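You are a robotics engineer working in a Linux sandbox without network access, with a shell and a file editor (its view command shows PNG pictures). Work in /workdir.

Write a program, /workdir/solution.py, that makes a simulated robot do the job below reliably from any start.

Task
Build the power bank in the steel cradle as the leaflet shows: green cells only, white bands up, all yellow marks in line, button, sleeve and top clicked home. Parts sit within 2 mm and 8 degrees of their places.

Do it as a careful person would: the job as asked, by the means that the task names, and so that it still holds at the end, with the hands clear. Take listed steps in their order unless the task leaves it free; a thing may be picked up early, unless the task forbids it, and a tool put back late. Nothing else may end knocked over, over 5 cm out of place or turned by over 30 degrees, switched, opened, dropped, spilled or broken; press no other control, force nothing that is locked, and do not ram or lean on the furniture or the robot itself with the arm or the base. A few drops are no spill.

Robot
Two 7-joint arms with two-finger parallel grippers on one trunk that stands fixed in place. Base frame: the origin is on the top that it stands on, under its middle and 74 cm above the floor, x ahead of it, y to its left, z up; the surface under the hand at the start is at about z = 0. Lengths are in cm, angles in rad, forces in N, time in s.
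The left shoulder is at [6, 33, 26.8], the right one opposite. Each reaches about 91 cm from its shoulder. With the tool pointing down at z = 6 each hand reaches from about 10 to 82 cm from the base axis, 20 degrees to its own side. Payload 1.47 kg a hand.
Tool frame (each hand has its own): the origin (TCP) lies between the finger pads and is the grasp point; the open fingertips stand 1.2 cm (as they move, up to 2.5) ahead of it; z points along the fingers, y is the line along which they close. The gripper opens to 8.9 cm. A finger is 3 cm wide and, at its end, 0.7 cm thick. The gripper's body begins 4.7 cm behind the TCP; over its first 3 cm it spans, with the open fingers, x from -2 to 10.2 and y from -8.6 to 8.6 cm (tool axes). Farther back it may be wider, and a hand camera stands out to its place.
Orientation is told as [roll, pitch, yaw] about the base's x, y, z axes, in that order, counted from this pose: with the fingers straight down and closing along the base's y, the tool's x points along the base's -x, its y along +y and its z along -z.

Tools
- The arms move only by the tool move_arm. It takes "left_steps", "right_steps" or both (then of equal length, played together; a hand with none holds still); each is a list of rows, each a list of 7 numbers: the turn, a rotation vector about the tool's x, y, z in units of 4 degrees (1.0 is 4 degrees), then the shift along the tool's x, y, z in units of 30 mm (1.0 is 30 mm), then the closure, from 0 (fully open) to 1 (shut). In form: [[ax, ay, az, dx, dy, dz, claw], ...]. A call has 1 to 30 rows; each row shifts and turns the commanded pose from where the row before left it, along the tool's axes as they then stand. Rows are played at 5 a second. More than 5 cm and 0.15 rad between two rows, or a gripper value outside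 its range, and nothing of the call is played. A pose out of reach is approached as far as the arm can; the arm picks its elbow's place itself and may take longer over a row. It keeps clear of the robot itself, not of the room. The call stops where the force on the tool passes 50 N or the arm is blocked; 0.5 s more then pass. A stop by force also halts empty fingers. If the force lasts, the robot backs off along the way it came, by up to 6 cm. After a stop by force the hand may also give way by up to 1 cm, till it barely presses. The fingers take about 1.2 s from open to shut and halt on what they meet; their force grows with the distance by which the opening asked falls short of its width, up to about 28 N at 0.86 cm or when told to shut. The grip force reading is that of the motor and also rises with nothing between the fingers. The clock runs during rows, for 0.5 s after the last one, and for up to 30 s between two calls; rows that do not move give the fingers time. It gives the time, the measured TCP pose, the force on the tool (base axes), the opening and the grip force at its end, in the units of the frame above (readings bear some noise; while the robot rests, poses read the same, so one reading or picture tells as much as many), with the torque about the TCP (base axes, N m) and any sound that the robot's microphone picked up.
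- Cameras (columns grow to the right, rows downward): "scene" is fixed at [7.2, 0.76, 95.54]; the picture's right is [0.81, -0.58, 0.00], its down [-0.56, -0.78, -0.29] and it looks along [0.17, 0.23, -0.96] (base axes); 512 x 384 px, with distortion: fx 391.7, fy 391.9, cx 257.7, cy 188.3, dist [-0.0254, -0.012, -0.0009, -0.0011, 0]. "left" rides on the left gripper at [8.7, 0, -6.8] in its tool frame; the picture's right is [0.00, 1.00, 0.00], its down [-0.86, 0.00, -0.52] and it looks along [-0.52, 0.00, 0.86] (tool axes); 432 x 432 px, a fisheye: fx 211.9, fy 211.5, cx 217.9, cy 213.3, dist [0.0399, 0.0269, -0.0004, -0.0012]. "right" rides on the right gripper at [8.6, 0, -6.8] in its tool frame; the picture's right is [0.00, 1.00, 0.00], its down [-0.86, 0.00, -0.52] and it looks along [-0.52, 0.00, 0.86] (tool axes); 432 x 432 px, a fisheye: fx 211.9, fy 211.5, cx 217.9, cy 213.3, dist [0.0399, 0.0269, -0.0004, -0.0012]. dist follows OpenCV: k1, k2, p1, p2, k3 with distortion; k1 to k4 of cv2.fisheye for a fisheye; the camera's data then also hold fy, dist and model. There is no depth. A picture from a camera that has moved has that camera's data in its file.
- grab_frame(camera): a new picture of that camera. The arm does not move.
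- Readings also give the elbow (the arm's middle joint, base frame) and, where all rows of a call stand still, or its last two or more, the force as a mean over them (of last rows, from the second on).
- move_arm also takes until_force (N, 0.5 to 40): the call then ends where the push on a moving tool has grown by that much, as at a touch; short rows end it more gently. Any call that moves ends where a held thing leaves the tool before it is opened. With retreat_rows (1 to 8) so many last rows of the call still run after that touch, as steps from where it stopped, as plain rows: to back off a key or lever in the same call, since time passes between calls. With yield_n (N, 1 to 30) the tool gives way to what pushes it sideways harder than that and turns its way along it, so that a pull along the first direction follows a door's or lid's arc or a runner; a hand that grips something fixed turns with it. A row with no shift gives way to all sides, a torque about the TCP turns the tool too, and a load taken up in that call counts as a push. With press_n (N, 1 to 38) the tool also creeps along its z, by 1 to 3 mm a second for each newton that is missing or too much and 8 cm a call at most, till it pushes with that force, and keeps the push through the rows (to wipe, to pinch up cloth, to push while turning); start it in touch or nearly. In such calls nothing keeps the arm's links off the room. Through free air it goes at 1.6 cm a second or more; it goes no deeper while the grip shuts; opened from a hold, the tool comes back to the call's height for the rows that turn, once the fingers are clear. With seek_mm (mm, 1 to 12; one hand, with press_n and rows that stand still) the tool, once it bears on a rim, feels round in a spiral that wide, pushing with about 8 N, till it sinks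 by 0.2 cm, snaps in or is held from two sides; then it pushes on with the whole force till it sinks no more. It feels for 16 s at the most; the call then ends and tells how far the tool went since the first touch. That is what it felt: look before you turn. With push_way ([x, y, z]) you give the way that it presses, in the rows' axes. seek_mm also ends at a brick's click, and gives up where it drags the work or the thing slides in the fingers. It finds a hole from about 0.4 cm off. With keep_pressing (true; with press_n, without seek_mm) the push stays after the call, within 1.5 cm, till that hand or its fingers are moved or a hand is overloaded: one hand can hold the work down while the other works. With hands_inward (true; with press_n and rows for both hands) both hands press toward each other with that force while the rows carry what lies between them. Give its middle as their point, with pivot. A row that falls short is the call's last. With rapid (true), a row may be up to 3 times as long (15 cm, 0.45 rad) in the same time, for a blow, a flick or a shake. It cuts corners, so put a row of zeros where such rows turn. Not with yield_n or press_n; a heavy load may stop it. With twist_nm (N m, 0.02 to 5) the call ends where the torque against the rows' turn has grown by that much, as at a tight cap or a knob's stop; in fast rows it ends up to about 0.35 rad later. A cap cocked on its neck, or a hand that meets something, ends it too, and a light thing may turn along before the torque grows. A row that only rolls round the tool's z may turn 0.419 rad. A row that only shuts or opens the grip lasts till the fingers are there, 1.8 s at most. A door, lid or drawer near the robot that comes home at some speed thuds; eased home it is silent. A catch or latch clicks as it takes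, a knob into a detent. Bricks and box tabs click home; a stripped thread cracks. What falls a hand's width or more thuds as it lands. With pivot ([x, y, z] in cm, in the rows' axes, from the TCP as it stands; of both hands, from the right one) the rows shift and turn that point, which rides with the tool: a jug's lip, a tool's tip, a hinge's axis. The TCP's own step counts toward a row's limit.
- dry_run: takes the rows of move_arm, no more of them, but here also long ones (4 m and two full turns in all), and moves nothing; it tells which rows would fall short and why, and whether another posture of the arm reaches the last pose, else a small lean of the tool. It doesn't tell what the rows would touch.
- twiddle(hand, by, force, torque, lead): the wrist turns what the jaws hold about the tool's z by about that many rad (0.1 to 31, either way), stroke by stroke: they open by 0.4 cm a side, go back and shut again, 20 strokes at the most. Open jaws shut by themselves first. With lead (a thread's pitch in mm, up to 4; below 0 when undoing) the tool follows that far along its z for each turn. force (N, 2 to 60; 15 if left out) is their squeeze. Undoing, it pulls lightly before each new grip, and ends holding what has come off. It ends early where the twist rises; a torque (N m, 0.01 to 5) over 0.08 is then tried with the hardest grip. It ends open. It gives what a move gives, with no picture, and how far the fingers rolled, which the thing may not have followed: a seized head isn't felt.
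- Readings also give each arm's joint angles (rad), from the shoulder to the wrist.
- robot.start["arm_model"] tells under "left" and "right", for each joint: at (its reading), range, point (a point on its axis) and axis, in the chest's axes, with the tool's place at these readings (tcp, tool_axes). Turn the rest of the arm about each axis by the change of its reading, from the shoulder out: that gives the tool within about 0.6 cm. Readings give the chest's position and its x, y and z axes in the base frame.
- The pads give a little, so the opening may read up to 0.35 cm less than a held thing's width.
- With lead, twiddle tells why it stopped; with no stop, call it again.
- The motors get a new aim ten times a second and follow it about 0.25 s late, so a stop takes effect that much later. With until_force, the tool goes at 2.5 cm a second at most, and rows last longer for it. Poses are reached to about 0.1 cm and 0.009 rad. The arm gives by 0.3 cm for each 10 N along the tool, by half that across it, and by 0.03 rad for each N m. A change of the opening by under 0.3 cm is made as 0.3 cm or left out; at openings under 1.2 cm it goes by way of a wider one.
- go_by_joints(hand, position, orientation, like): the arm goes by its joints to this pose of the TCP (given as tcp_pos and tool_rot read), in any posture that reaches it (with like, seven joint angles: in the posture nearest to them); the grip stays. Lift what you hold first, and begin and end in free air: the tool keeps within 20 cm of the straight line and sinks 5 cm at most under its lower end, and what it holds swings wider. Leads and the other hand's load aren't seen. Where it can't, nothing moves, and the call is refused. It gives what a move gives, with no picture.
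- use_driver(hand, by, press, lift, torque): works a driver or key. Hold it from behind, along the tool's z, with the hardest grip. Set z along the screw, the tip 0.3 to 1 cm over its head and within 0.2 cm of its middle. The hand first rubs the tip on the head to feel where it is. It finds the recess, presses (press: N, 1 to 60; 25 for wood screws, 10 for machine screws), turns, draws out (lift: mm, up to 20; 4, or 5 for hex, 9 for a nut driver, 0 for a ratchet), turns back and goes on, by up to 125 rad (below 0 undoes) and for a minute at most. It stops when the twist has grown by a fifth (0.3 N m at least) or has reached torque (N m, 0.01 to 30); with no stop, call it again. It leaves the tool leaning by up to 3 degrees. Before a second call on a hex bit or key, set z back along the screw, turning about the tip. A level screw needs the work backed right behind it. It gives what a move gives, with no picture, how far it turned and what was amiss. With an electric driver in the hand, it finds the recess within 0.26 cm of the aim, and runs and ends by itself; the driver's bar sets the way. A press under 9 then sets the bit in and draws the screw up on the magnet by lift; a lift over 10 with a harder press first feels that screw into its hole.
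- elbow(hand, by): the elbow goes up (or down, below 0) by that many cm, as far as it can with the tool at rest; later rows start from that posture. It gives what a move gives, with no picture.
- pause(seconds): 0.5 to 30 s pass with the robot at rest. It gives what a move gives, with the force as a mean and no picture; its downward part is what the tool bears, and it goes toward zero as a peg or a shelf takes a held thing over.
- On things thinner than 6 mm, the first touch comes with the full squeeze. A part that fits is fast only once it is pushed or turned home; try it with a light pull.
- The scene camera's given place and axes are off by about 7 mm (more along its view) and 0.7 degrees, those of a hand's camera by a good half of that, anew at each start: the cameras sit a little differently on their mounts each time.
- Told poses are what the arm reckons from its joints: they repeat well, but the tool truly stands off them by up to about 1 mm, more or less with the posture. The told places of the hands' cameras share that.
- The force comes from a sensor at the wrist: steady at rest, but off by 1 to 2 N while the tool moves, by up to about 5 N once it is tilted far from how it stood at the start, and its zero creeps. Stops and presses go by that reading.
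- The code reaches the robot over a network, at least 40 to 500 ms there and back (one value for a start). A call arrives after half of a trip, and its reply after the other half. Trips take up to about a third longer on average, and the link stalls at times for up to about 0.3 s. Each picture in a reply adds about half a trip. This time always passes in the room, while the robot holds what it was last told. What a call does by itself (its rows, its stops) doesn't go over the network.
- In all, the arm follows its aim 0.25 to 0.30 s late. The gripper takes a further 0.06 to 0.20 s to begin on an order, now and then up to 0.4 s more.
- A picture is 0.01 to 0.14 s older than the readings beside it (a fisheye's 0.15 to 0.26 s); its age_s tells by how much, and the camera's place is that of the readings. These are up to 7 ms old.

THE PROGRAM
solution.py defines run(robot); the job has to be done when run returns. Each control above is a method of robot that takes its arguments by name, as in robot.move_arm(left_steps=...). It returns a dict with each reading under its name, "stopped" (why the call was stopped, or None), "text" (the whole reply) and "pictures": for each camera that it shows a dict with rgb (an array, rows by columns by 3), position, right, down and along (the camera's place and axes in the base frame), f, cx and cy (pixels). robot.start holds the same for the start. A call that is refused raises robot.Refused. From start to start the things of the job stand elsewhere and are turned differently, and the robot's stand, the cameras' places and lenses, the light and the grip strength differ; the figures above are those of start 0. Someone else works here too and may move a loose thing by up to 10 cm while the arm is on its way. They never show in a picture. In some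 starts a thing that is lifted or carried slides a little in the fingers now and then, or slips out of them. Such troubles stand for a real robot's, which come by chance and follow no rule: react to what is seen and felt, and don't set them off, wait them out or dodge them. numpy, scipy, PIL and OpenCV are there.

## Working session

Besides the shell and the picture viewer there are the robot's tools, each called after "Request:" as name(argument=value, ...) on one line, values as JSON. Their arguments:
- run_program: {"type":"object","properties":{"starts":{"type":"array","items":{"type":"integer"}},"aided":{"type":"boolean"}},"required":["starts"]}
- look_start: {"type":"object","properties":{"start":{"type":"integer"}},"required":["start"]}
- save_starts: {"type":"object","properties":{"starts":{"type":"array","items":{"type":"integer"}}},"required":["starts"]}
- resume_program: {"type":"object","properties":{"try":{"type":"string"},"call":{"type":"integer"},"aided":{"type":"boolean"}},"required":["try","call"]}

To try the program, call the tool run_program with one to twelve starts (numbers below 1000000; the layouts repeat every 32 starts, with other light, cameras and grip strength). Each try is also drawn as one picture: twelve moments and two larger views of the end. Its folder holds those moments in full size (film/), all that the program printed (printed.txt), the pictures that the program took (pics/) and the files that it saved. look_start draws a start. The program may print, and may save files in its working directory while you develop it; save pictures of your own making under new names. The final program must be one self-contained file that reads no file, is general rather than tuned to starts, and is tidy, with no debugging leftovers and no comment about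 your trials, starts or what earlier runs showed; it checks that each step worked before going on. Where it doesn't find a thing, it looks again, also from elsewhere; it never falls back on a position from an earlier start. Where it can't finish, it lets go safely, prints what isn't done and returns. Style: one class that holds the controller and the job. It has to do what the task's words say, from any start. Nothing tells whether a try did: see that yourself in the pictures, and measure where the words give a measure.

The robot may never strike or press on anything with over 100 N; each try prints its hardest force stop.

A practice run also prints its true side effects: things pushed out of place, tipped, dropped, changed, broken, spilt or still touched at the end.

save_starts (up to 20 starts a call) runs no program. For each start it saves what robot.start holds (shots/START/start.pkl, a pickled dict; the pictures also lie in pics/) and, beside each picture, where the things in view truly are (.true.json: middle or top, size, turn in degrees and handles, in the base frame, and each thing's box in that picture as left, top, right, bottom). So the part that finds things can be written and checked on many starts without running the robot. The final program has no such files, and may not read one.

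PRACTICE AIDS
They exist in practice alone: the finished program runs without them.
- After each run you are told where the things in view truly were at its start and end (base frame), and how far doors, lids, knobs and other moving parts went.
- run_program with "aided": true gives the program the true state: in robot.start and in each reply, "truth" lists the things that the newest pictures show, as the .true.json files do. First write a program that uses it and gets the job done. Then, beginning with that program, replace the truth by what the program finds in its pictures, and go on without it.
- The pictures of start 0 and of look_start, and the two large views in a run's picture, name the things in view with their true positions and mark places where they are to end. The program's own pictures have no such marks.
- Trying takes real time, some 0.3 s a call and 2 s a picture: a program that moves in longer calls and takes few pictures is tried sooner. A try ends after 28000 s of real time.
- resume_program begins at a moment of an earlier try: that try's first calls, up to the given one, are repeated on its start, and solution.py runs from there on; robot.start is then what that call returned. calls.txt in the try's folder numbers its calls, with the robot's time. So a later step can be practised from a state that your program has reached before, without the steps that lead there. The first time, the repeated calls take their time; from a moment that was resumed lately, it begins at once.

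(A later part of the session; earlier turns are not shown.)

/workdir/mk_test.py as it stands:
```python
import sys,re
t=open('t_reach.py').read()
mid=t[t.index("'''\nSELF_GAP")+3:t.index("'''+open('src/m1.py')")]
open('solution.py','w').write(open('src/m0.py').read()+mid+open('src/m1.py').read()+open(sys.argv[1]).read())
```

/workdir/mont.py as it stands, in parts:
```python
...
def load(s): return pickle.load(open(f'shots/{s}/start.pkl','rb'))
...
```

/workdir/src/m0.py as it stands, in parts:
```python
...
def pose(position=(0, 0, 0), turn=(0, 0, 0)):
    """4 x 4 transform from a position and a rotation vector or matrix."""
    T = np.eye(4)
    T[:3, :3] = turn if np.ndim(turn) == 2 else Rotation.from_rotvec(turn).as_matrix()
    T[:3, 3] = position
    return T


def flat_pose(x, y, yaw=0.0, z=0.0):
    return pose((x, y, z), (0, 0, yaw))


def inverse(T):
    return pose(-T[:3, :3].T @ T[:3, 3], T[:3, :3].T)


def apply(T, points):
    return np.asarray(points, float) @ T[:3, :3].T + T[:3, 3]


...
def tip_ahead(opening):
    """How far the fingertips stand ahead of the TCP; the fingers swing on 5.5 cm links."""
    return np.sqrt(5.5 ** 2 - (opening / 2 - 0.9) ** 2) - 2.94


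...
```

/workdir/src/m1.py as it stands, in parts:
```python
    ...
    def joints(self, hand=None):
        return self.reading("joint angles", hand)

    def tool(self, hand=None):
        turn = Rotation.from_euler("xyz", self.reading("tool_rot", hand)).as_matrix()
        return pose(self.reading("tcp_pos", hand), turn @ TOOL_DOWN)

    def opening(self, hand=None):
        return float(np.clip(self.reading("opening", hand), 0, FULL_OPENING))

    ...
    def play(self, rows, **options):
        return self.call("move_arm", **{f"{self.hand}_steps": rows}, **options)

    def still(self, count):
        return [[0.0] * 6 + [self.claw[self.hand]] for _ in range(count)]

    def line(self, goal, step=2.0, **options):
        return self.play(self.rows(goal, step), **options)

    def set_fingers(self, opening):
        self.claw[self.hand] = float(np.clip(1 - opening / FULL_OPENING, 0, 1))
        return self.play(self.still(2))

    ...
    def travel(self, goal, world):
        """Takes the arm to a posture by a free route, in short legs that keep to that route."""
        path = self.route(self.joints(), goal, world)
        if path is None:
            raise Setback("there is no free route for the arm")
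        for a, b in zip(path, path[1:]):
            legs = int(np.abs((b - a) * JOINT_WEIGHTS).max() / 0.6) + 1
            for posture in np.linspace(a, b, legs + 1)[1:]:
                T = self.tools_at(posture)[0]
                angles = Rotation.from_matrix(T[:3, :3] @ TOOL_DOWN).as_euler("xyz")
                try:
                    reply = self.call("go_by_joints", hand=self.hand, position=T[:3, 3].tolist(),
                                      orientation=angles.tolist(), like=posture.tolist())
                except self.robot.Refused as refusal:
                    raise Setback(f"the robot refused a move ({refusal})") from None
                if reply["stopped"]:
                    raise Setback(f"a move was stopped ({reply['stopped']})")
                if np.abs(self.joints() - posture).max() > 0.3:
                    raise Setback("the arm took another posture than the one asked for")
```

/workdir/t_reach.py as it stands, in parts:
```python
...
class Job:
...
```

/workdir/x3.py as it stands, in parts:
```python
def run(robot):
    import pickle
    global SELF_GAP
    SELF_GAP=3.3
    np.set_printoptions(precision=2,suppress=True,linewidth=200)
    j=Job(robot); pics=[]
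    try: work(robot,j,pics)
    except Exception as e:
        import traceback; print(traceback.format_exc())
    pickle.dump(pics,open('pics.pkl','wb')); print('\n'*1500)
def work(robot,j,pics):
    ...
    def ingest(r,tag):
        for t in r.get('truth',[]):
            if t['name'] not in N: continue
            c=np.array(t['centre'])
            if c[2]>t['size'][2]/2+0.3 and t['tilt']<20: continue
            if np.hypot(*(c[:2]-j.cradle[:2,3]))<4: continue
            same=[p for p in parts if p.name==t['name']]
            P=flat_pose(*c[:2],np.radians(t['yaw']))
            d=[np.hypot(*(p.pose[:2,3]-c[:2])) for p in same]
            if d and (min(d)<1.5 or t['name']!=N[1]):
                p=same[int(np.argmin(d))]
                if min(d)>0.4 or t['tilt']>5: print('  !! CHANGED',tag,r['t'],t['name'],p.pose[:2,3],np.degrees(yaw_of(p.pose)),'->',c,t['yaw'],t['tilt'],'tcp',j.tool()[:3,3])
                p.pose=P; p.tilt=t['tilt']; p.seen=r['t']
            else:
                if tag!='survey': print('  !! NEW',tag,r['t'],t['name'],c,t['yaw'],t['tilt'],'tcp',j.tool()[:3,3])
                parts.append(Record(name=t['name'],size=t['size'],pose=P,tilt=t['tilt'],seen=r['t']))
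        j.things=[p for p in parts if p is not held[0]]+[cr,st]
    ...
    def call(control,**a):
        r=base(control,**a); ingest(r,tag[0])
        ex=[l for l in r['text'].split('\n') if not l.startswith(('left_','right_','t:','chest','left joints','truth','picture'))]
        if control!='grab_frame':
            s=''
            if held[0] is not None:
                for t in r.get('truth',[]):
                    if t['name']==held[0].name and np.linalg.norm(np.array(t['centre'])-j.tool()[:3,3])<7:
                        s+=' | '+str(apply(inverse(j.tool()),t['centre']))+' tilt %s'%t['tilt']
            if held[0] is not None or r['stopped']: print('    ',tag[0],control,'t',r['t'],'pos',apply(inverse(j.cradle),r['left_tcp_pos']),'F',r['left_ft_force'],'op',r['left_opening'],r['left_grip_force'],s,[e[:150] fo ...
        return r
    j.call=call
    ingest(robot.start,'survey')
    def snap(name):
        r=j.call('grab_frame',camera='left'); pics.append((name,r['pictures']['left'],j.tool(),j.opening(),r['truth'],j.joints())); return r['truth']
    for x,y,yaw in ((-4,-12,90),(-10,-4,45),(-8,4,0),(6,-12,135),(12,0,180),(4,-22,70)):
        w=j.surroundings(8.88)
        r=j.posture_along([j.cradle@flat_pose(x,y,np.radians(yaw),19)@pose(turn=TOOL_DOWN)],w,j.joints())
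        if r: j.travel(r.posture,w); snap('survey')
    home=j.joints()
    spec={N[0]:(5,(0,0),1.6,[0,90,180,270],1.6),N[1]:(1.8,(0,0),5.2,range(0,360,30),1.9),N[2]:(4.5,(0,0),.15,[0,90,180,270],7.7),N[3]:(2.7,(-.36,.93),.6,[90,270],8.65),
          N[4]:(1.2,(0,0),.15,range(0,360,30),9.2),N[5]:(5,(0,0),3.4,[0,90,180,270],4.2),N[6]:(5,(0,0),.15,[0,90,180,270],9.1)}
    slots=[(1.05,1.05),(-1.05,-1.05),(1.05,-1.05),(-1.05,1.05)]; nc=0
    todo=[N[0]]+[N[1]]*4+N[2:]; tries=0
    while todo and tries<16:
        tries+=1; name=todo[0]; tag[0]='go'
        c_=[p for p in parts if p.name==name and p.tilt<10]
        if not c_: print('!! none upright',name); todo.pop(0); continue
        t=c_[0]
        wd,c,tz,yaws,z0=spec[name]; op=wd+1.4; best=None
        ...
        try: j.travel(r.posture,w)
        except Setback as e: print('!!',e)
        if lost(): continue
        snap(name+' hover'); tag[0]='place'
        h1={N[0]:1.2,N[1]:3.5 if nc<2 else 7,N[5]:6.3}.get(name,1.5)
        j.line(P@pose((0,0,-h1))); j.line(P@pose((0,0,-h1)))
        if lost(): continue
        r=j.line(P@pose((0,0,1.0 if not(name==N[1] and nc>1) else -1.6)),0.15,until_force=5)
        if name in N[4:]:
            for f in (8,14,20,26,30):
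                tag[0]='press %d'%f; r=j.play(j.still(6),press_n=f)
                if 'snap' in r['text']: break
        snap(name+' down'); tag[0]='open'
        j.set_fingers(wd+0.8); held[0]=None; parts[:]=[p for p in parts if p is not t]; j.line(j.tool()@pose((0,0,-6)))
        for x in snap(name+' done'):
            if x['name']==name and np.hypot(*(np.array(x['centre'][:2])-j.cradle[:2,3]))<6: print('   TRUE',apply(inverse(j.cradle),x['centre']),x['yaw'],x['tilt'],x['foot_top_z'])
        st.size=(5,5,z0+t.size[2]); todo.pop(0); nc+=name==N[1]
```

Request:
run_program(starts=[103,107,110,111,112,115], aided=true)

```text
start 103: the program ran to its end; ended at 4 s after 4 calls; force stops 0; side effects: none; picture: runs/009_start103/film.png
truly, at the start (base frame, cm): black cell shell middle [40.2, 53.8, 1.8], turned 77.0 degrees; green cell middle [45.6, 38.2, 3.3], turned -34.0 degrees; green cell middle [47.3, 19.9, 3.3], turned -54.0 degrees; green cell middle [31.9, 33.1, 3.3], turned 147.0 degrees; green cell middle [70.5, 31.0, 3.3], turned 63.0 degrees; white contact cap middle [58.2, 50.6, 0.8], turned 90.0 degrees; blue charge board middle [47.0, 44.7, 0.8], turned -145.0 degrees; teal sleeve middle [65.2, 41.5, 2.7], turned -139.0 degrees; black top cap middle [41.9, 32.5, 0.6], turned -156.0 degrees; wiring chart middle [38.9, -27.6, 14.0], turned -135.0 degrees; bench supply middle [27.6, -16.3, 4.0], turned -135.0 degrees; phone tester middle [18.1, -25.9, 4.7], turned -135.0 degrees; bench meter middle [37.2, -6.8, 4.0], turned -135.0 degrees; steel cradle middle [56.3, 31.4, 1.2], turned -135.0 degrees; red test plug middle [17.5, -9.6, 0.6], turned -135.0 degrees; blue test plug middle [20.9, -6.2, 0.6], turned -135.0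 degrees
truly, at the end (base frame, cm): black cell shell middle [40.2, 53.8, 1.8], turned 77.0 degrees; green cell middle [45.6, 38.2, 3.3], turned -34.0 degrees; green cell middle [47.3, 19.9, 3.3], turned -54.0 degrees; green cell middle [31.9, 33.1, 3.3], turned 147.0 degrees; green cell middle [70.5, 31.0, 3.3], turned 63.0 degrees; white contact cap middle [58.2, 50.6, 0.8], turned 90.0 degrees; blue charge board middle [47.0, 44.7, 0.8], turned -145.0 degrees; orange button middle [67.7, 34.0, 0.6], turned -80.0 degrees; teal sleeve middle [65.2, 41.5, 2.7], turned -139.0 degrees; black top cap middle [41.9, 32.5, 0.6], turned -156.0 degrees; wiring chart middle [38.9, -27.6, 14.0], turned -135.0 degrees; steel cradle middle [56.3, 31.4, 1.2], turned -135.0 degrees; bench supply middle [27.6, -16.3, 4.0], turned -135.0 degrees; phone tester middle [18.1, -25.9, 4.7], turned -135.0 degrees; wooden cell stand middle [41.1, 21.1, 1.1], turned -135.0 degrees; rusty cell middle [44.1, 18.1, 3.8], turned -135.0 degrees
Traceback (most recent call last):
  File "solution.py", line 414, in run
    try: work(robot,j,pics)
         ~~~~^^^^^^^^^^^^^^
  File "solution.py", line 459, in work
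    if r: j.travel(r.posture,w); snap('survey')
                                 ~~~~^^^^^^^^^^
  File "solution.py", line 455, in snap
    r=j.call('grab_frame',camera='left'); pics.append((name,r['pictures']['left'],j.tool(),j.opening(),r['truth'],j.joints())); return r['truth']
  File "solution.py", line 442, in call
    r=base(control,**a); ingest(r,tag[0])
                         ~~~~~~^^^^^^^^^^
  File "solution.py", line 435, in ingest
    p.pose=P; p.tilt=t['tilt']; p.seen=r['t']
                                       ~^^^^^
KeyError: 't'

start 107: the program ran to its end; ended at 3 s after 3 calls; force stops 0; side effects: none; picture: runs/009_start107/film.png
truly, at the start (base frame, cm): black cell shell middle [71.0, 44.4, 1.8], turned 58.0 degrees; green cell middle [32.8, 47.7, 3.3], turned -146.0 degrees; green cell middle [44.4, 30.3, 3.3], turned -84.0 degrees; green cell middle [35.8, 34.7, 3.3], turned 52.0 degrees; green cell middle [53.1, 53.3, 3.3], turned 115.0 degrees; white contact cap middle [66.6, 28.3, 0.8], turned -162.0 degrees; blue charge board middle [41.5, 41.2, 0.8], turned 5.0 degrees; orange button middle [47.6, 52.7, 0.6], turned -53.0 degrees; teal sleeve middle [61.7, 46.3, 2.7], turned -167.0 degrees; black top cap middle [76.9, 38.0, 0.6], turned 97.0 degrees; wiring chart middle [38.9, -27.6, 14.0], turned -135.0 degrees; bench supply middle [27.6, -16.3, 4.0], turned -135.0 degrees; phone tester middle [18.1, -25.9, 4.7], turned -135.0 degrees; bench meter middle [37.2, -6.8, 4.0], turned -135.0 degrees; steel cradle middle [56.3, 31.4, 1.2], turned -135.0 degrees; red test plug middle [17.5, -9.6, 0.6], turned -135.0 degrees
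truly, at the end (base frame, cm): black cell shell middle [71.0, 44.4, 1.8], turned 58.0 degrees; green cell middle [32.8, 47.7, 3.3], turned -146.0 degrees; green cell middle [44.4, 30.3, 3.3], turned -84.0 degrees; green cell middle [35.8, 34.7, 3.3], turned 52.0 degrees; green cell middle [53.1, 53.3, 3.3], turned 115.0 degrees; white contact cap middle [66.6, 28.3, 0.8], turned -162.0 degrees; blue charge board middle [41.5, 41.2, 0.8], turned 5.0 degrees; orange button middle [47.6, 52.7, 0.6], turned -53.0 degrees; teal sleeve middle [61.7, 46.3, 2.7], turned -167.0 degrees; black top cap middle [76.9, 38.0, 0.6], turned 97.0 degrees; wiring chart middle [38.9, -27.6, 14.0], turned -135.0 degrees; steel cradle middle [56.3, 31.4, 1.2], turned -135.0 degrees; bench supply middle [27.6, -16.3, 4.0], turned -135.0 degrees; phone tester middle [18.1, -25.9, 4.7], turned -135.0 degrees; wooden cell stand middle [41.1, 21.1, 1.1], turned -135.0 degrees; rusty cell middle [44.1, 18.1, 3.8], turned -135.0 degrees
Traceback (most recent call last):
  File "solution.py", line 414, in run
    try: work(robot,j,pics)
         ~~~~^^^^^^^^^^^^^^
  File "solution.py", line 459, in work
    if r: j.travel(r.posture,w); snap('survey')
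                                 ~~~~^^^^^^^^^^
  File "solution.py", line 455, in snap
    r=j.call('grab_frame',camera='left'); pics.append((name,r['pictures']['left'],j.tool(),j.opening(),r['truth'],j.joints())); return r['truth']
  File "solution.py", line 442, in call
    r=base(control,**a); ingest(r,tag[0])
                         ~~~~~~^^^^^^^^^^
  File "solution.py", line 435, in ingest
    p.pose=P; p.tilt=t['tilt']; p.seen=r['t']
                                       ~^^^^^
KeyError: 't'

start 110: the program ran to its end; ended at 5 s after 3 calls; force stops 0; side effects: none; picture: runs/009_start110/film.png
truly, at the start (base frame, cm): black cell shell middle [66.6, 36.6, 1.8], turned -13.0 degrees; green cell middle [56.3, 18.7, 3.3], turned -168.0 degrees; green cell middle [41.8, 5.8, 3.3], turned -57.0 degrees; green cell middle [29.7, 34.3, 3.3], turned 177.0 degrees; green cell middle [59.5, 49.9, 3.3], turned 150.0 degrees; white contact cap middle [51.7, 22.6, 0.8], turned -48.0 degrees; blue charge board middle [47.8, 49.3, 0.8], turned 97.0 degrees; orange button middle [36.1, 34.6, 0.6], turned -56.0 degrees; teal sleeve middle [74.8, 40.5, 2.7], turned 110.0 degrees; black top cap middle [42.8, 32.5, 0.6], turned -120.0 degrees; wiring chart middle [38.9, -27.6, 14.0], turned -135.0 degrees; bench supply middle [27.6, -16.3, 4.0], turned -135.0 degrees; phone tester middle [18.1, -25.9, 4.7], turned -135.0 degrees; bench meter middle [37.2, -6.8, 4.0], turned -135.0 degrees; steel cradle middle [56.3, 31.4, 1.2], turned -135.0 degrees; red test plug middle [17.5, -9.6, 0.6], turned -135.0 degrees
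truly, at the end (base frame, cm): black cell shell middle [66.6, 36.6, 1.8], turned -13.0 degrees; green cell middle [56.3, 18.7, 3.3], turned -168.0 degrees; green cell middle [41.8, 5.8, 3.3], turned -57.0 degrees; green cell middle [29.7, 34.3, 3.3], turned 177.0 degrees; green cell middle [59.5, 49.9, 3.3], turned 150.0 degrees; white contact cap middle [51.7, 22.6, 0.8], turned -48.0 degrees; blue charge board middle [47.8, 49.3, 0.8], turned 97.0 degrees; orange button middle [36.1, 34.6, 0.6], turned -56.0 degrees; teal sleeve middle [74.8, 40.5, 2.7], turned 110.0 degrees; black top cap middle [42.8, 32.5, 0.6], turned -120.0 degrees; wiring chart middle [38.9, -27.6, 14.0], turned -135.0 degrees; steel cradle middle [56.3, 31.4, 1.2], turned -135.0 degrees; bench supply middle [27.6, -16.3, 4.0], turned -135.0 degrees; phone tester middle [18.1, -25.9, 4.7], turned -135.0 degrees; wooden cell stand middle [41.1, 21.1, 1.1], turned -135.0 degrees; rusty cell middle [44.1, 18.1, 3.8], turned -135.0 degrees
Traceback (most recent call last):
  File "solution.py", line 414, in run
    try: work(robot,j,pics)
         ~~~~^^^^^^^^^^^^^^
  File "solution.py", line 459, in work
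    if r: j.travel(r.posture,w); snap('survey')
          ~~~~~~~~^^^^^^^^^^^^^
  File "solution.py", line 405, in travel
    raise Setback("the arm took another posture than the one asked for")
<run_path>.Setback: the arm took another posture than the one asked for

start 111: the program ran to its end; ended at 3 s after 3 calls; force stops 0; side effects: none; picture: runs/009_start111/film.png
truly, at the start (base frame, cm): black cell shell middle [47.3, 43.2, 1.8], turned -33.0 degrees; green cell middle [47.7, 51.3, 3.3], turned -81.0 degrees; green cell middle [47.8, 23.8, 3.3], turned -88.0 degrees; green cell middle [40.3, 31.0, 3.3], turned 29.0 degrees; green cell middle [38.6, 44.1, 3.3], turned -176.0 degrees; white contact cap middle [65.7, 44.7, 0.8], turned -52.0 degrees; blue charge board middle [45.6, 33.9, 0.8], turned -37.0 degrees; orange button middle [53.3, 39.2, 0.6], turned -133.0 degrees; teal sleeve middle [72.1, 35.9, 2.7], turned -140.0 degrees; black top cap middle [32.7, 37.7, 0.6], turned 110.0 degrees; wiring chart middle [38.9, -27.6, 14.0], turned -135.0 degrees; phone tester middle [18.1, -25.9, 4.7], turned -135.0 degrees; bench supply middle [27.6, -16.3, 4.0], turned -135.0 degrees; bench meter middle [37.2, -6.8, 4.0], turned -135.0 degrees; steel cradle middle [56.3, 31.4, 1.2], turned -135.0 degrees; red test plug middle [17.5, -9.6, 0.6], turned -135.0 degrees
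truly, at the end (base frame, cm): black cell shell middle [47.3, 43.2, 1.8], turned -33.0 degrees; green cell middle [47.7, 51.3, 3.3], turned -81.0 degrees; green cell middle [47.8, 23.8, 3.3], turned -88.0 degrees; green cell middle [40.3, 31.0, 3.3], turned 29.0 degrees; green cell middle [38.6, 44.1, 3.3], turned -176.0 degrees; white contact cap middle [65.7, 44.7, 0.8], turned -52.0 degrees; blue charge board middle [45.6, 33.9, 0.8], turned -37.0 degrees; orange button middle [53.3, 39.2, 0.6], turned -133.0 degrees; teal sleeve middle [72.1, 35.9, 2.7], turned -140.0 degrees; black top cap middle [32.7, 37.7, 0.6], turned 110.0 degrees; steel cradle middle [56.3, 31.4, 1.2], turned -135.0 degrees; wiring chart middle [38.9, -27.6, 14.0], turned -135.0 degrees; wooden cell stand middle [41.1, 21.1, 1.1], turned -135.0 degrees; rusty cell middle [44.1, 18.1, 3.8], turned -135.0 degrees; phone tester middle [18.1, -25.9, 4.7], turned -135.0 degrees; bench supply middle [27.6, -16.3, 4.0], turned -135.0 degrees
Traceback (most recent call last):
  File "solution.py", line 414, in run
    try: work(robot,j,pics)
         ~~~~^^^^^^^^^^^^^^
  File "solution.py", line 459, in work
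    if r: j.travel(r.posture,w); snap('survey')
                                 ~~~~^^^^^^^^^^
  File "solution.py", line 455, in snap
    r=j.call('grab_frame',camera='left'); pics.append((name,r['pictures']['left'],j.tool(),j.opening(),r['truth'],j.joints())); return r['truth']
  File "solution.py", line 442, in call
    r=base(control,**a); ingest(r,tag[0])
                         ~~~~~~^^^^^^^^^^
  File "solution.py", line 435, in ingest
    p.pose=P; p.tilt=t['tilt']; p.seen=r['t']
                                       ~^^^^^
KeyError: 't'

start 112: the program ran to its end; ended at 3 s after 3 calls; force stops 0; side effects: none; picture: runs/009_start112/film.png
truly, at the start (base frame, cm): black cell shell middle [57.5, 51.9, 1.8], turned 134.0 degrees; green cell middle [59.6, 23.5, 3.3], turned -59.0 degrees; green cell middle [49.9, 26.1, 3.3], turned 73.0 degrees; green cell middle [48.3, 5.5, 3.3], turned -129.0 degrees; green cell middle [62.9, 20.7, 3.3], turned -49.0 degrees; white contact cap middle [62.9, 42.7, 0.8], turned 74.0 degrees; blue charge board middle [39.2, 47.3, 0.8], turned -75.0 degrees; orange button middle [70.7, 43.8, 0.6], turned -127.0 degrees; teal sleeve middle [49.4, 40.9, 2.7], turned 102.0 degrees; black top cap middle [42.0, 35.5, 0.6], turned -126.0 degrees; wiring chart middle [38.9, -27.6, 14.0], turned -135.0 degrees; bench supply middle [27.6, -16.3, 4.0], turned -135.0 degrees; phone tester middle [18.1, -25.9, 4.7], turned -135.0 degrees; bench meter middle [37.2, -6.8, 4.0], turned -135.0 degrees; red test plug middle [17.5, -9.6, 0.6], turned -135.0 degrees; steel cradle middle [56.3, 31.4, 1.2], turned -135.0 degrees
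truly, at the end (base frame, cm): black cell shell middle [57.5, 51.9, 1.8], turned 134.0 degrees; green cell middle [59.6, 23.5, 3.3], turned -59.0 degrees; green cell middle [49.9, 26.1, 3.3], turned 73.0 degrees; green cell middle [48.3, 5.5, 3.3], turned -129.0 degrees; green cell middle [62.9, 20.7, 3.3], turned -49.0 degrees; white contact cap middle [62.9, 42.7, 0.8], turned 74.0 degrees; blue charge board middle [39.2, 47.3, 0.8], turned -75.0 degrees; orange button middle [70.7, 43.8, 0.6], turned -127.0 degrees; teal sleeve middle [49.4, 40.9, 2.7], turned 102.0 degrees; black top cap middle [42.0, 35.5, 0.6], turned -126.0 degrees; wiring chart middle [38.9, -27.6, 14.0], turned -135.0 degrees; steel cradle middle [56.3, 31.4, 1.2], turned -135.0 degrees; bench supply middle [27.6, -16.3, 4.0], turned -135.0 degrees; phone tester middle [18.1, -25.9, 4.7], turned -135.0 degrees; wooden cell stand middle [41.1, 21.1, 1.1], turned -135.0 degrees; rusty cell middle [44.1, 18.1, 3.8], turned -135.0 degrees
Traceback (most recent call last):
  File "solution.py", line 414, in run
    try: work(robot,j,pics)
         ~~~~^^^^^^^^^^^^^^
  File "solution.py", line 459, in work
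    if r: j.travel(r.posture,w); snap('survey')
                                 ~~~~^^^^^^^^^^
  File "solution.py", line 455, in snap
    r=j.call('grab_frame',camera='left'); pics.append((name,r['pictures']['left'],j.tool(),j.opening(),r['truth'],j.joints())); return r['truth']
  File "solution.py", line 442, in call
    r=base(control,**a); ingest(r,tag[0])
                         ~~~~~~^^^^^^^^^^
  File "solution.py", line 435, in ingest
    p.pose=P; p.tilt=t['tilt']; p.seen=r['t']
                                       ~^^^^^
KeyError: 't'

start 115: the program ran to its end; ended at 4 s after 3 calls; force stops 0; side effects: none; picture: runs/009_start115/film.png
truly, at the start (base frame, cm): black cell shell middle [53.2, 51.9, 1.8], turned -123.0 degrees; green cell middle [51.1, 45.3, 3.3], turned -145.0 degrees; green cell middle [63.5, 43.3, 3.3], turned 64.0 degrees; green cell middle [35.5, 8.9, 3.3], turned -59.0 degrees; green cell middle [61.2, 38.3, 3.3], turned 8.0 degrees; white contact cap middle [73.8, 37.8, 0.8], turned 69.0 degrees; blue charge board middle [68.4, 32.2, 0.8], turned -73.0 degrees; teal sleeve middle [33.0, 46.1, 2.7], turned -58.0 degrees; black top cap middle [46.0, 47.7, 0.6], turned 135.0 degrees; wiring chart middle [38.9, -27.6, 14.0], turned -135.0 degrees; phone tester middle [18.1, -25.9, 4.7], turned -135.0 degrees; bench supply middle [27.6, -16.3, 4.0], turned -135.0 degrees; steel cradle middle [56.3, 31.4, 1.2], turned -135.0 degrees; wooden cell stand middle [41.1, 21.1, 1.1], turned -135.0 degrees; rusty cell middle [44.1, 18.1, 3.8], turned -135.0 degrees; bench meter middle [37.2, -6.8, 4.0], turned -135.0 degrees
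truly, at the end (base frame, cm): black cell shell middle [53.2, 51.9, 1.8], turned -123.0 degrees; green cell middle [51.1, 45.3, 3.3], turned -145.0 degrees; green cell middle [63.5, 43.3, 3.3], turned 64.0 degrees; green cell middle [35.5, 8.9, 3.3], turned -59.0 degrees; green cell middle [61.2, 38.3, 3.3], turned 8.0 degrees; white contact cap middle [73.8, 37.8, 0.8], turned 69.0 degrees; blue charge board middle [68.4, 32.2, 0.8], turned -73.0 degrees; orange button middle [70.3, 46.6, 0.6], turned -159.0 degrees; teal sleeve middle [33.0, 46.1, 2.7], turned -58.0 degrees; black top cap middle [46.0, 47.7, 0.6], turned 135.0 degrees; steel cradle middle [56.3, 31.4, 1.2], turned -135.0 degrees; wiring chart middle [38.9, -27.6, 14.0], turned -135.0 degrees; wooden cell stand middle [41.1, 21.1, 1.1], turned -135.0 degrees; rusty cell middle [44.1, 18.1, 3.8], turned -135.0 degrees; phone tester middle [18.1, -25.9, 4.7], turned -135.0 degrees; power bank leaflet middle [74.2, 17.5, 13.3], turned -136.0 degrees
Traceback (most recent call last):
  File "solution.py", line 414, in run
    try: work(robot,j,pics)
         ~~~~^^^^^^^^^^^^^^
  File "solution.py", line 459, in work
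    if r: j.travel(r.posture,w); snap('survey')
                                 ~~~~^^^^^^^^^^
  File "solution.py", line 455, in snap
    r=j.call('grab_frame',camera='left'); pics.append((name,r['pictures']['left'],j.tool(),j.opening(),r['truth'],j.joints())); return r['truth']
  File "solution.py", line 442, in call
    r=base(control,**a); ingest(r,tag[0])
                         ~~~~~~^^^^^^^^^^
  File "solution.py", line 435, in ingest
    p.pose=P; p.tilt=t['tilt']; p.seen=r['t']
                                       ~^^^^^
KeyError: 't'
```

```bash
cd /workdir && python3 - <<'EOF'
s=open('x3.py').read()
s=s.replace("p.seen=r['t']","p.seen=j.state['t']").replace("seen=r['t']))","seen=j.state['t']))").replace("tag,r['t'],t['name']","tag,j.state['t'],t['name']")
s=s.replace("""        ex=[l for""","""        if control=='go_by_joints' and np.abs(j.joints()-a['like']).max()>0.12: print('  POSTURE from',before,'asked',np.array(a['like']),'got',j.joints())
        ex=[l for""").replace("        r=base(control,**a);","        before=j.joints(); r=base(control,**a);")
s=s.replace("    j.call=call\n","""    j.call=call
    trav=j.travel
    def travel(q,w):
        for i in range(3):
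            try: return trav(q,w)
            except Setback as e:
                print('  setback',e)
                if 'posture' not in str(e): raise
    j.travel=travel
""")
open('x3.py','w').write(s)
EOF
python3 mk_test.py x3.py && python3 -c "import solution"
```

```text
(no output)
```

Request:
run_program(starts=[110], aided=true)

```text
start 110: the program ran to its end; ended at 357 s after 224 calls; force stops 0; side effects: none; picture: runs/010_start110/film.png
truly, at the start (base frame, cm): black cell shell middle [66.6, 36.6, 1.8], turned -13.0 degrees; green cell middle [56.3, 18.7, 3.3], turned -168.0 degrees; green cell middle [41.8, 5.8, 3.3], turned -57.0 degrees; green cell middle [29.7, 34.3, 3.3], turned 177.0 degrees; green cell middle [59.5, 49.9, 3.3], turned 150.0 degrees; white contact cap middle [51.7, 22.6, 0.8], turned -48.0 degrees; blue charge board middle [47.8, 49.3, 0.8], turned 97.0 degrees; orange button middle [36.1, 34.6, 0.6], turned -56.0 degrees; teal sleeve middle [74.8, 40.5, 2.7], turned 110.0 degrees; black top cap middle [42.8, 32.5, 0.6], turned -120.0 degrees; wiring chart middle [38.9, -27.6, 14.0], turned -135.0 degrees; bench supply middle [27.6, -16.3, 4.0], turned -135.0 degrees; phone tester middle [18.1, -25.9, 4.7], turned -135.0 degrees; bench meter middle [37.2, -6.8, 4.0], turned -135.0 degrees; steel cradle middle [56.3, 31.4, 1.2], turned -135.0 degrees; red test plug middle [17.5, -9.6, 0.6], turned -135.0 degrees
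truly, at the end (base frame, cm): black cell shell middle [56.4, 31.4, 3.4], turned -135.0 degrees; white contact cap middle [56.4, 31.3, 8.5], turned -135.0 degrees; blue charge board middle [56.3, 31.4, 9.4], turned -135.0 degrees; orange button middle [55.8, 31.9, 9.8], turned -46.0 degrees; teal sleeve middle [56.4, 31.4, 6.9], turned -135.0 degrees; black top cap middle [56.4, 31.4, 9.8], turned -135.0 degrees; steel cradle middle [56.3, 31.4, 1.2], turned -135.0 degrees; wiring chart middle [38.9, -27.6, 14.0], turned -135.0 degrees; rusty cell middle [44.1, 18.1, 3.8], turned -135.0 degrees; wooden cell stand middle [41.1, 21.1, 1.1], turned -135.0 degrees; bench supply middle [27.6, -16.3, 4.0], turned -135.0 degrees; power bank leaflet middle [70.0, 10.3, 13.3], turned -132.0 degrees; phone tester middle [18.1, -25.9, 4.7], turned -135.0 degrees; yellow test plug middle [40.1, 13.1, 0.6], turned -135.0 degrees; bench meter middle [37.2, -6.8, 4.0], turned -135.0 degrees; red test plug middle [17.5, -9.6, 0.6], turned -135.0 degrees
rm t 342.1 pos [-0.04 -0.03 11.83] F [-0.4, 0.1, 0.7] op 5.0 27.6  | [ 0.1  -0.05  1.93] tilt 0 ["stopped in row 11 (left hand): the force on the tool changed by as much as was asked; the commanded pose now lies on the row's line, as far along as t"]
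     press 8 move_arm t 344.1 pos [-0.08  0.03 11.74] F [-1.8, 0.7, 6.8] op 5.0 27.3  | [ 0.04 -0.    1.94] tilt 0 []
     press 14 move_arm t 346.1 pos [-0.11  0.05 11.71] F [-5.3, 0.9, 13.6] op 5.0 27.6  | [0.02 0.02 1.91] tilt 0 []
     press 20 move_arm t 348.1 pos [-0.11  0.08 11.7 ] F [-8.6, 1.3, 19.6] op 5.0 28.3  | [0.14 0.01 1.9 ] tilt 0 []
     press 26 move_arm t 350.1 pos [-0.11  0.06 11.67] F [-11.4, 0.5, 25.6] op 5.0 28.0  | [0.16 0.02 1.87] tilt 0 []
     press 30 move_arm t 352.1 pos [-0.12  0.06 11.67] F [-13.4, 0.7, 29.4] op 5.0 28.0  | [0.15 0.03 1.87] tilt 0 []
     open move_arm t 354.9 pos [-0.1   0.03 11.83] F [0.1, -0.1, 0.3] op 5.8 0.0  | [0.05 0.01 2.03] tilt 0 []
   TRUE [-0.09  0.06  9.8 ] -135.0 0 [9.3, 10.4]
```

```bash
cd /workdir; grep -v "^$" runs/010_start110/printed.txt | sed 's/\["stopped in row.*/STOP/; s/move_arm//' | grep -v " lift \| carry \| close " | cut -c1-190 | awk '!/ place / || /STOP/' 
```

```text
  POSTURE from [-1.24 -0.06  0.96  2.14  0.    1.06  2.35] asked [-1.73 -0.01  1.51  2.16  0.01  0.99  2.13] got [-1.19 -0.    0.98  2.16  0.    0.99  2.14]
  setback the arm took another posture than the one asked for
  POSTURE from [-1.19 -0.    0.98  2.16  0.    0.99  2.14] asked [-1.73 -0.01  1.51  2.16  0.01  0.99  2.13] got [-1.19 -0.    0.98  2.16  0.01  0.99  2.14]
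  setback the arm took another posture than the one asked for
  POSTURE from [-1.19 -0.    0.98  2.16  0.01  0.99  2.14] asked [-1.73 -0.01  1.51  2.16  0.01  0.99  2.13] got [-1.19 -0.    0.98  2.16  0.01  0.99  2.14]
  setback the arm took another posture than the one asked for
== black cell shell 270 [66.6 36.6]
  !! CHANGED descend 41.0 black cell shell [66.6 36.6] -13.000000000000002 -> [70.7 32.3  1.8] -12.0 0 tcp [66.65 36.61  6.87]
== black cell shell 270 [70.7 32.3]
     place  t 63.1 pos [-0.01 -0.09  5.6 ] F [-0.9, 0.8, 0.9] op 5.0 27.1  | [ 0.08 -0.02  2.2 ] tilt 0 STOP
     open  t 65.1 pos [ 0.01 -0.    5.59] F [0.0, -0.3, 0.1] op 5.8 0.2  | [0.06 0.03 2.19] tilt 0 []
   TRUE [0.05 0.06 3.4 ] -135.0 0 [1.6, 5.2]
== green cell 330 [56.3 18.7]
     place  t 91.2 pos [0.98 1.07 9.67] F [-0.3, -0.1, 0.5] op 1.8 28.0  | [-0.05 -0.05  4.57] tilt 0 STOP
     open  t 93.2 pos [0.98 1.07 9.66] F [0.0, -0.1, 0.0] op 2.6 0.0  | [-0.05 -0.05  4.46] tilt 0 []
   TRUE [1.04 1.05 5.2 ] -60.0 0 [1.9, 8.4]
== green cell 300 [41.8  5.8]
  POSTURE from [-0.48  0.22  0.57  2.02 -0.15  0.94  1.74] asked [-0.3   0.06  0.95  2.24 -0.07  0.86  1.8 ] got [-0.16  0.06  0.81  2.24 -0.05  0.86  1.78]
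     place  t 119.3 pos [-1.12 -0.99  9.65] F [-0.3, 0.1, 0.5] op 1.8 27.9  | [-2.9  -0.    4.53] tilt 0 | [-0.    0.    4.55] tilt 0 STOP
     open  t 121.3 pos [-1.1  -1.12  9.67] F [-0.1, 0.0, 0.3] op 2.6 0.1  | [-2.98  0.01  4.45] tilt 0 | [0.02 0.02 4.47] tilt 0 []
   TRUE [0.97 0.98 5.2 ] -60.0 0 [1.9, 8.4]
   TRUE [-1.15 -1.14  5.2 ] -29.0 0 [1.9, 8.4]
== green cell 120 [29.7 34.3]
     open  t 152.7 pos [ 1.12 -1.05 11.31] F [-0.1, -0.2, 0.5] op 2.6 0.2  | [-1.36  1.52  6.11] tilt 0 | [1.64 1.52 6.12] tilt 0 | [0.04 0.02 6.11] tilt 0 []
   TRUE [0.97 0.98 5.2 ] -60.0 0 [1.9, 8.4]
   TRUE [-1.15 -1.14  5.2 ] -29.0 0 [1.9, 8.4]
   TRUE [ 1.04 -1.07  5.2 ] 149.0 0 [1.9, 8.4]
== green cell 120 [59.5 49.9]
     open  t 180.7 pos [-1.09  0.99 11.25] F [0.0, -0.2, 0.4] op 2.6 0.1  | [-1.44 -1.46  6.05] tilt 0 | [ 1.56 -1.46  6.05] tilt 0 | [-0.03 -2.96  6.05] tilt 0 | [-0.04  0.04  6.05] tilt 0 
   TRUE [0.97 0.98 5.2 ] -60.0 0 [1.9, 8.4]
   TRUE [-1.15 -1.14  5.2 ] -29.0 0 [1.9, 8.4]
   TRUE [ 1.04 -1.07  5.2 ] 149.0 0 [1.9, 8.4]
   TRUE [-1.08  1.05  5.2 ] 149.0 0 [1.9, 8.4]
== white contact cap 90 [51.7 22.6]
     place  t 214.8 pos [-0.07  0.04 10.22] F [-0.1, -0.1, 1.0] op 4.45 27.4  | [ 0.05 -0.05  1.72] tilt 0 STOP
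     open  t 216.6 pos [ 0.01 -0.01 10.23] F [0.2, -0.1, 0.6] op 5.28 0.0  | [-0.01  0.04  1.73] tilt 0 []
   TRUE [-0.02 -0.01  8.5 ] -135.0 0 [7.7, 9.3]
== blue charge board 90 [47.8 49.3]
     place  t 244.0 pos [-0.4  1.  11.8] F [-0.1, -0.2, 0.7] op 2.6 27.4  | [ 0.86 -0.39  2.4 ] tilt 0 STOP
     open  t 246.0 pos [-0.4   0.99 11.79] F [0.1, -0.4, 0.2] op 3.48 0.0  | [ 0.93 -0.45  2.29] tilt 0 []
   TRUE [0.05 0.06 9.5 ] -134.0 0 [8.7, 10.2]
== orange button 0 [36.1 34.6]
     place  t 272.0 pos [-0.03 -1.64 12.08] F [-0.2, -0.1, 1.0] op 1.2 27.7  | [-0.92 -0.02  2.18] tilt 1 STOP
     press 8  t 274.0 pos [-0.15 -1.59 12.02] F [-1.7, 0.0, 8.1] op 1.2 27.8  | [-0.86 -0.    2.23] tilt 1 []
     press 14  t 276.0 pos [-0.23 -1.53 11.93] F [-2.4, -0.4, 13.7] op 1.2 27.9  | [-0.86 -0.01  2.24] tilt 1 ['heard: snap']
     open  t 278.3 pos [-0.21 -1.51 11.85] F [0.1, -0.1, 0.4] op 2.0 0.0  | [-0.78 -0.07  2.06] tilt 0 []
   TRUE [-0.16 -0.71  9.8 ] -45.0 0 [9.2, 10.3]
== teal sleeve 180 [74.8 40.5]
     place  t 307.2 pos [-0.04  0.11 14.28] F [0.0, -0.1, 0.0] op 5.0 27.5  | [ 0.02 -0.03  2.98] tilt 0 STOP
     press 8  t 309.2 pos [-0.02  0.02 12.58] F [-0.1, -0.1, -0.1] op 5.0 27.6  | [ 0.08 -0.04  2.98] tilt 0 []
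     press 14  t 311.1 pos [-0.06  0.09 10.  ] F [-2.1, 0.2, 6.5] op 5.0 26.9  | [ 0.05 -0.05  3.  ] tilt 0 []
     press 20  t 313.1 pos [-0.12  0.11  9.97] F [-7.0, 1.3, 18.8] op 5.0 27.3  | [0.05 0.03 2.97] tilt 0 []
     press 26  t 315.1 pos [-0.19  0.09  9.7 ] F [-10.8, 1.8, 24.5] op 5.0 27.8  | [0.13 0.02 2.8 ] tilt 1 ['heard: snap']
     open  t 318.3 pos [-0.16  0.08  9.72] F [-0.1, -0.3, 0.4] op 5.8 0.1  | [0.17 0.09 2.82] tilt 0 []
   TRUE [-0.02 -0.01  6.9 ] -135.0 0 [4.2, 9.6]
== black top cap 270 [42.8 32.5]
  POSTURE from [-0.53  0.25  0.6   2.03 -0.17  0.91 -2.2 ] asked [-0.65  0.04  0.83  2.44  0.35  0.58 -0.87] got [-0.51  0.04  0.7   2.44  0.35  0.58 -0.87]
     place  t 342.1 pos [-0.04 -0.03 11.83] F [-0.4, 0.1, 0.7] op 5.0 27.6  | [ 0.1  -0.05  1.93] tilt 0 STOP
     press 8  t 344.1 pos [-0.08  0.03 11.74] F [-1.8, 0.7, 6.8] op 5.0 27.3  | [ 0.04 -0.    1.94] tilt 0 []
     press 14  t 346.1 pos [-0.11  0.05 11.71] F [-5.3, 0.9, 13.6] op 5.0 27.6  | [0.02 0.02 1.91] tilt 0 []
     press 20  t 348.1 pos [-0.11  0.08 11.7 ] F [-8.6, 1.3, 19.6] op 5.0 28.3  | [0.14 0.01 1.9 ] tilt 0 []
     press 26  t 350.1 pos [-0.11  0.06 11.67] F [-11.4, 0.5, 25.6] op 5.0 28.0  | [0.16 0.02 1.87] tilt 0 []
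     press 30  t 352.1 pos [-0.12  0.06 11.67] F [-13.4, 0.7, 29.4] op 5.0 28.0  | [0.15 0.03 1.87] tilt 0 []
     open  t 354.9 pos [-0.1   0.03 11.83] F [0.1, -0.1, 0.3] op 5.8 0.0  | [0.05 0.01 2.03] tilt 0 []
   TRUE [-0.09  0.06  9.8 ] -135.0 0 [9.3, 10.4]
```

```bash
cd /workdir && tail -42 runs/010_start110/calls.txt | tr '\n' ';'; cat > x4.py <<'EOF'

def run(robot):
    import pickle
    np.set_printoptions(precision=2,suppress=True,linewidth=200)
    class R2:
        def __getattr__(s,n): return getattr(robot,n)
    r2=R2(); r2.start=dict(pickle.load(open('/workdir/shots/14/start.pkl','rb'))) if 'arm_model' not in robot.start else {}
    r2.start.update(robot.start)
    j=Job(r2); j.cradle=flat_pose(56.29,31.38,np.radians(-135))
    r=j.call('pause',seconds=0.5); j.claw['left']=1-j.opening()/8.88
    def show(tag,r):
        ex=[l[:200] for l in r['text'].split('\n') if not l.startswith(('left_','right_','t:','chest','left joints','truth','picture'))]
        print(tag,'t',r['t'],'pos',apply(inverse(j.cradle),r['left_tcp_pos']),'rot',r['left_tool_rot'],'tip',round(r['left_tcp_pos'][2]-tip_ahead(j.opening()),2),'F',r['left_ft_force'],r['left_wrist_torque'],'op',r['left_opening'],ex,[(t['name'][:9],t['foot_top_z']) for t in r.get('truth',[]) if t['name'] in ('teal sleeve','black top cap')])
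    show('start',r); j.call('grab_frame',camera='left')
    j.set_fingers(3.7)
    T=j.tool(); T[:2,3]=j.cradle[:2,3]; T[2,3]=11.2+tip_ahead(3.7); show('above',j.line(T))
    T[2,3]=9.5+tip_ahead(3.7); show('touch',j.line(T,0.15,until_force=4))
    for f in (10,16,22,28,34):
        r=j.play(j.still(8),press_n=f,yield_n=1.5); show('press %d'%f,r)
    j.line(j.tool()@pose((0,0,-5))); show('up',j.call('pause',seconds=.5))
    T[2,3]=11.2+tip_ahead(3.7); show('above',j.line(T))
    T[2,3]=9.5+tip_ahead(3.7); show('touch',j.line(T,0.15,until_force=4))
    for f in (10,22,34):
        r=j.play(j.still(8),press_n=f); show('plain press %d'%f,r)
    j.line(j.tool()@pose((0,0,-5))); show('up',j.call('pause',seconds=.5))
EOF
python3 mk_test.py x4.py
```

```text
183 290.1 s move_arm;184 291.9 s move_arm;185 292.1 s grab_frame;186 294.1 s move_arm;187 296.7 s go_by_joints;188 299.2 s go_by_joints;189 301.7 s go_by_joints;190 302.0 s grab_frame;191 303.3 s move_arm;192 304.3 s move_arm;193 307.2 s move_arm;194 309.2 s move_arm;195 311.1 s move_arm;196 313.1 s move_arm;197 315.1 s move_arm;198 315.4 s grab_frame;199 318.3 s move_arm;200 319.9 s move_arm;201 320.1 s grab_frame;202 322.5 s move_arm;203 325.0 s go_by_joints;204 326.5 s go_by_joints;205 326.9 s grab_frame;206 328.3 s move_arm;207 330.3 s move_arm;208 332.1 s move_arm;209 332.4 s grab_frame;210 334.1 s move_arm;211 336.5 s go_by_joints;212 336.8 s grab_frame;213 338.1 s move_arm;214 339.1 s move_arm;215 342.1 s move_arm;216 344.1 s move_arm;217 346.1 s move_arm;218 348.1 s move_arm;219 350.1 s move_arm;220 352.1 s move_arm;221 352.3 s grab_frame;222 354.9 s move_arm;223 356.5 s move_arm;224 356.8 s grab_frame;
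```

Request:
resume_program(try="010_start110", call=223, aided=true)

```text
start 110: the program ran to its end; ended at 392 s after 19 calls; force stops 0; side effects: none; picture: runs/011_start110/film.png
truly, at the start (base frame, cm): black cell shell middle [66.6, 36.6, 1.8], turned -13.0 degrees; green cell middle [56.3, 18.7, 3.3], turned -168.0 degrees; green cell middle [41.8, 5.8, 3.3], turned -57.0 degrees; green cell middle [29.7, 34.3, 3.3], turned 177.0 degrees; green cell middle [59.5, 49.9, 3.3], turned 150.0 degrees; white contact cap middle [51.7, 22.6, 0.8], turned -48.0 degrees; blue charge board middle [47.8, 49.3, 0.8], turned 97.0 degrees; orange button middle [36.1, 34.6, 0.6], turned -56.0 degrees; teal sleeve middle [74.8, 40.5, 2.7], turned 110.0 degrees; black top cap middle [42.8, 32.5, 0.6], turned -120.0 degrees; wiring chart middle [38.9, -27.6, 14.0], turned -135.0 degrees; bench supply middle [27.6, -16.3, 4.0], turned -135.0 degrees; phone tester middle [18.1, -25.9, 4.7], turned -135.0 degrees; bench meter middle [37.2, -6.8, 4.0], turned -135.0 degrees; steel cradle middle [56.3, 31.4, 1.2], turned -135.0 degrees; red test plug middle [17.5, -9.6, 0.6], turned -135.0 degrees
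truly, at the end (base frame, cm): black cell shell middle [56.4, 31.4, 3.4], turned -135.0 degrees; white contact cap middle [56.4, 31.3, 8.5], turned -135.0 degrees; blue charge board middle [56.4, 31.4, 9.4], turned -135.0 degrees; orange button middle [55.8, 31.9, 9.8], turned -46.0 degrees; teal sleeve middle [56.4, 31.4, 6.9], turned -135.0 degrees; black top cap middle [56.4, 31.4, 9.7], turned -135.0 degrees; steel cradle middle [56.3, 31.4, 1.2], turned -135.0 degrees; wiring chart middle [38.9, -27.6, 14.0], turned -135.0 degrees; rusty cell middle [44.1, 18.1, 3.8], turned -135.0 degrees; wooden cell stand middle [41.1, 21.1, 1.1], turned -135.0 degrees; power bank leaflet middle [70.0, 10.3, 13.3], turned -132.0 degrees; bench supply middle [27.6, -16.3, 4.0], turned -135.0 degrees; phone tester middle [18.1, -25.9, 4.7], turned -135.0 degrees; yellow test plug middle [40.1, 13.1, 0.6], turned -135.0 degrees; bench meter middle [37.2, -6.8, 4.0], turned -135.0 degrees; short yellow lead middle [28.6, 16.6, 0.3]
mmanded pose now lies on the row's line, as far along as the tool got"] [('teal slee', [4.2, 9.6]), ('black top', [9.2, 10.4])]
press 10 t 366.7 pos [-0.04  0.06 12.75] rot [-0.007, 0.0, 2.363] tip 10.28 F [-0.9, -0.5, 9.9] [0.0, 0.02, -0.01] op 3.75 [] [('teal slee', [4.2, 9.6]), ('black top', [9.2, 10.4])]
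press 16 t 369.1 pos [-0.05  0.02 12.64] rot [0.0, 0.0, 2.363] tip 10.17 F [-0.6, 0.5, 15.9] [-0.03, 0.07, 0.01] op 3.8 ['heard: snap'] [('teal slee', [4.2, 9.6]), ('black top', [9.1, 10.2])]
press 22 t 371.5 pos [-0.06 -0.   12.62] rot [0.002, 0.002, 2.362] tip 10.16 F [-0.1, -0.2, 22.0] [-0.07, 0.11, 0.01] op 3.85 [] [('teal slee', [4.2, 9.6]), ('black top', [9.1, 10.2])]
press 28 t 373.9 pos [-0.07  0.   12.61] rot [0.005, 0.002, 2.361] tip 10.15 F [-0.3, 0.2, 27.9] [0.03, 0.03, 0.0] op 3.85 [] [('teal slee', [4.2, 9.6]), ('black top', [9.1, 10.2])]
press 34 t 376.3 pos [-0.08 -0.01 12.59] rot [0.005, 0.002, 2.361] tip 10.13 F [0.2, 0.0, 33.7] [-0.03, 0.01, 0.0] op 3.88 [] [('teal slee', [4.2, 9.6]), ('black top', [9.1, 10.2])]
up t 378.8 pos [ 0.37 -0.58 15.23] rot [0.03, -0.017, 2.362] tip 12.74 F [0.1, -0.1, -0.1] [0.01, 0.03, -0.02] op 3.6 [] [('teal slee', [4.2, 9.6]), ('black top', [9.1, 10.3])]
above t 379.8 pos [ 0.11  0.04 13.68] rot [0.0, 0.0, 2.361] tip 11.19 F [0.2, -0.1, 0.3] [0.01, 0.03, -0.01] op 3.6 [] [('teal slee', [4.2, 9.6]), ('black top', [9.1, 10.3])]
touch t 382.6 pos [-0.05  0.05 12.71] rot [-0.005, -0.005, 2.363] tip 10.22 F [-0.1, -0.1, 1.3] [0.0, 0.03, 0.0] op 3.6 ["stopped in row 10 (left hand): the force on the tool changed by as much as was asked; the commanded pose now lies on the row's line, as far along as the tool got"] [('teal slee', [4.2, 9.6]), ('black top', [9.1, 10.3])]
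plain press 10 t 385.0 pos [-0.11  0.11 12.65] rot [-0.007, -0.003, 2.363] tip 10.17 F [-2.0, 0.2, 9.4] [-0.05, 0.16, -0.02] op 3.67 [] [('teal slee', [4.2, 9.6]), ('black top', [9.1, 10.3])]
plain press 22 t 387.4 pos [-0.21  0.16 12.63] rot [-0.005, -0.003, 2.362] tip 10.16 F [-6.0, 0.1, 21.7] [-0.13, 0.37, -0.01] op 3.75 [] [('teal slee', [4.2, 9.6]), ('black top', [9.1, 10.3])]
plain press 34 t 389.8 pos [-0.25  0.18 12.59] rot [-0.002, -0.004, 2.361] tip 10.13 F [-11.1, 0.8, 33.7] [-0.22, 0.67, -0.01] op 3.88 [] [('teal slee', [4.2, 9.6]), ('black top', [9.1, 10.3])]
up t 392.2 pos [-0.04 -0.03 14.58] rot [-0.007, -0.006, 2.363] tip 12.09 F [0.3, 0.1, 0.2] [-0.01, 0.04, 0.0] op 3.6 [] [('teal slee', [4.2, 9.6]), ('black top', [9.1, 10.3])]
```

```bash
cd /workdir && python3 - <<'EOF'
s=open('x3.py').read()
s=s.replace("N[6]:(5,(0,0),.15,","N[6]:(5,(0,0),.55,")
old=s[s.index("        if name in N[4:]:"):s.index("        for x in snap(name+' done')")]
new='''        def push(fs,**k):
            for f in fs:
                tag[0]='press %d'%f; r=j.play(j.still(8),press_n=f,yield_n=1.5)
                print('      PRESS',f,apply(inverse(j.cradle),r['left_tcp_pos']),round(r['left_tcp_pos'][2]-tip_ahead(j.opening()),2),r['left_ft_force'],'snap' in r['text'],r['stopped'])
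                if 'snap' in r['text']: break
            j.play(j.still(6),press_n=1.5,yield_n=1)
        if name==N[5]:
            for k in range(3):
                tag[0]='slide'; j.play(j.still(10),press_n=8,yield_n=1.5)
                if j.state['left_ft_force'][2]>5: break
            j.play(j.still(6),press_n=1.5,yield_n=1)
        if name==N[4]: push((8,14,20,26))
        snap(name+' down'); tag[0]='open'
        j.set_fingers(wd+0.8); held[0]=None; parts[:]=[p for p in parts if p is not t]; j.line(j.tool()@pose((0,0,-6)))
        if name in N[5:]:
            snap(name+' loose'); o=4.2 if name==N[5] else 3.7; j.set_fingers(o)
            T=P.copy(); T[2,3]=11.3+tip_ahead(o); j.line(T); T[2,3]=9+tip_ahead(o); j.line(T,0.15,until_force=4)
            push((10,16,22,28,34)); r=j.line(j.tool()@pose((0,0,-4))); print('   retreat',r['stopped'],apply(inverse(j.cradle),r['left_tcp_pos'])); j.set_fingers(7)
'''
s=s.replace(old,new)
s=s.replace("""        for i in range(3):
            try: return trav(q,w)""","""        for i in range(2):
            try: return trav(q,w)""")
s=s.replace("    pickle.dump(pics","    print('END',j.state['t']); pickle.dump(pics")
open('x3.py','w').write(s)
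m=open('src/m1.py').read()
m=m.replace("""                if np.abs(self.joints() - posture).max() > 0.3:""","""                off = self.joints() - posture
                if abs(posture[1]) < 0.15:  # upper arm upright: joints 1 and 3 share one axis
                    off[[0, 2]] = off[0] + off[2]
                if np.abs(off).max() > 0.3:""")
open('src/m1.py','w').write(m)
EOF
python3 mk_test.py x3.py && python3 -c "import solution"
```

```text
(no output)
```

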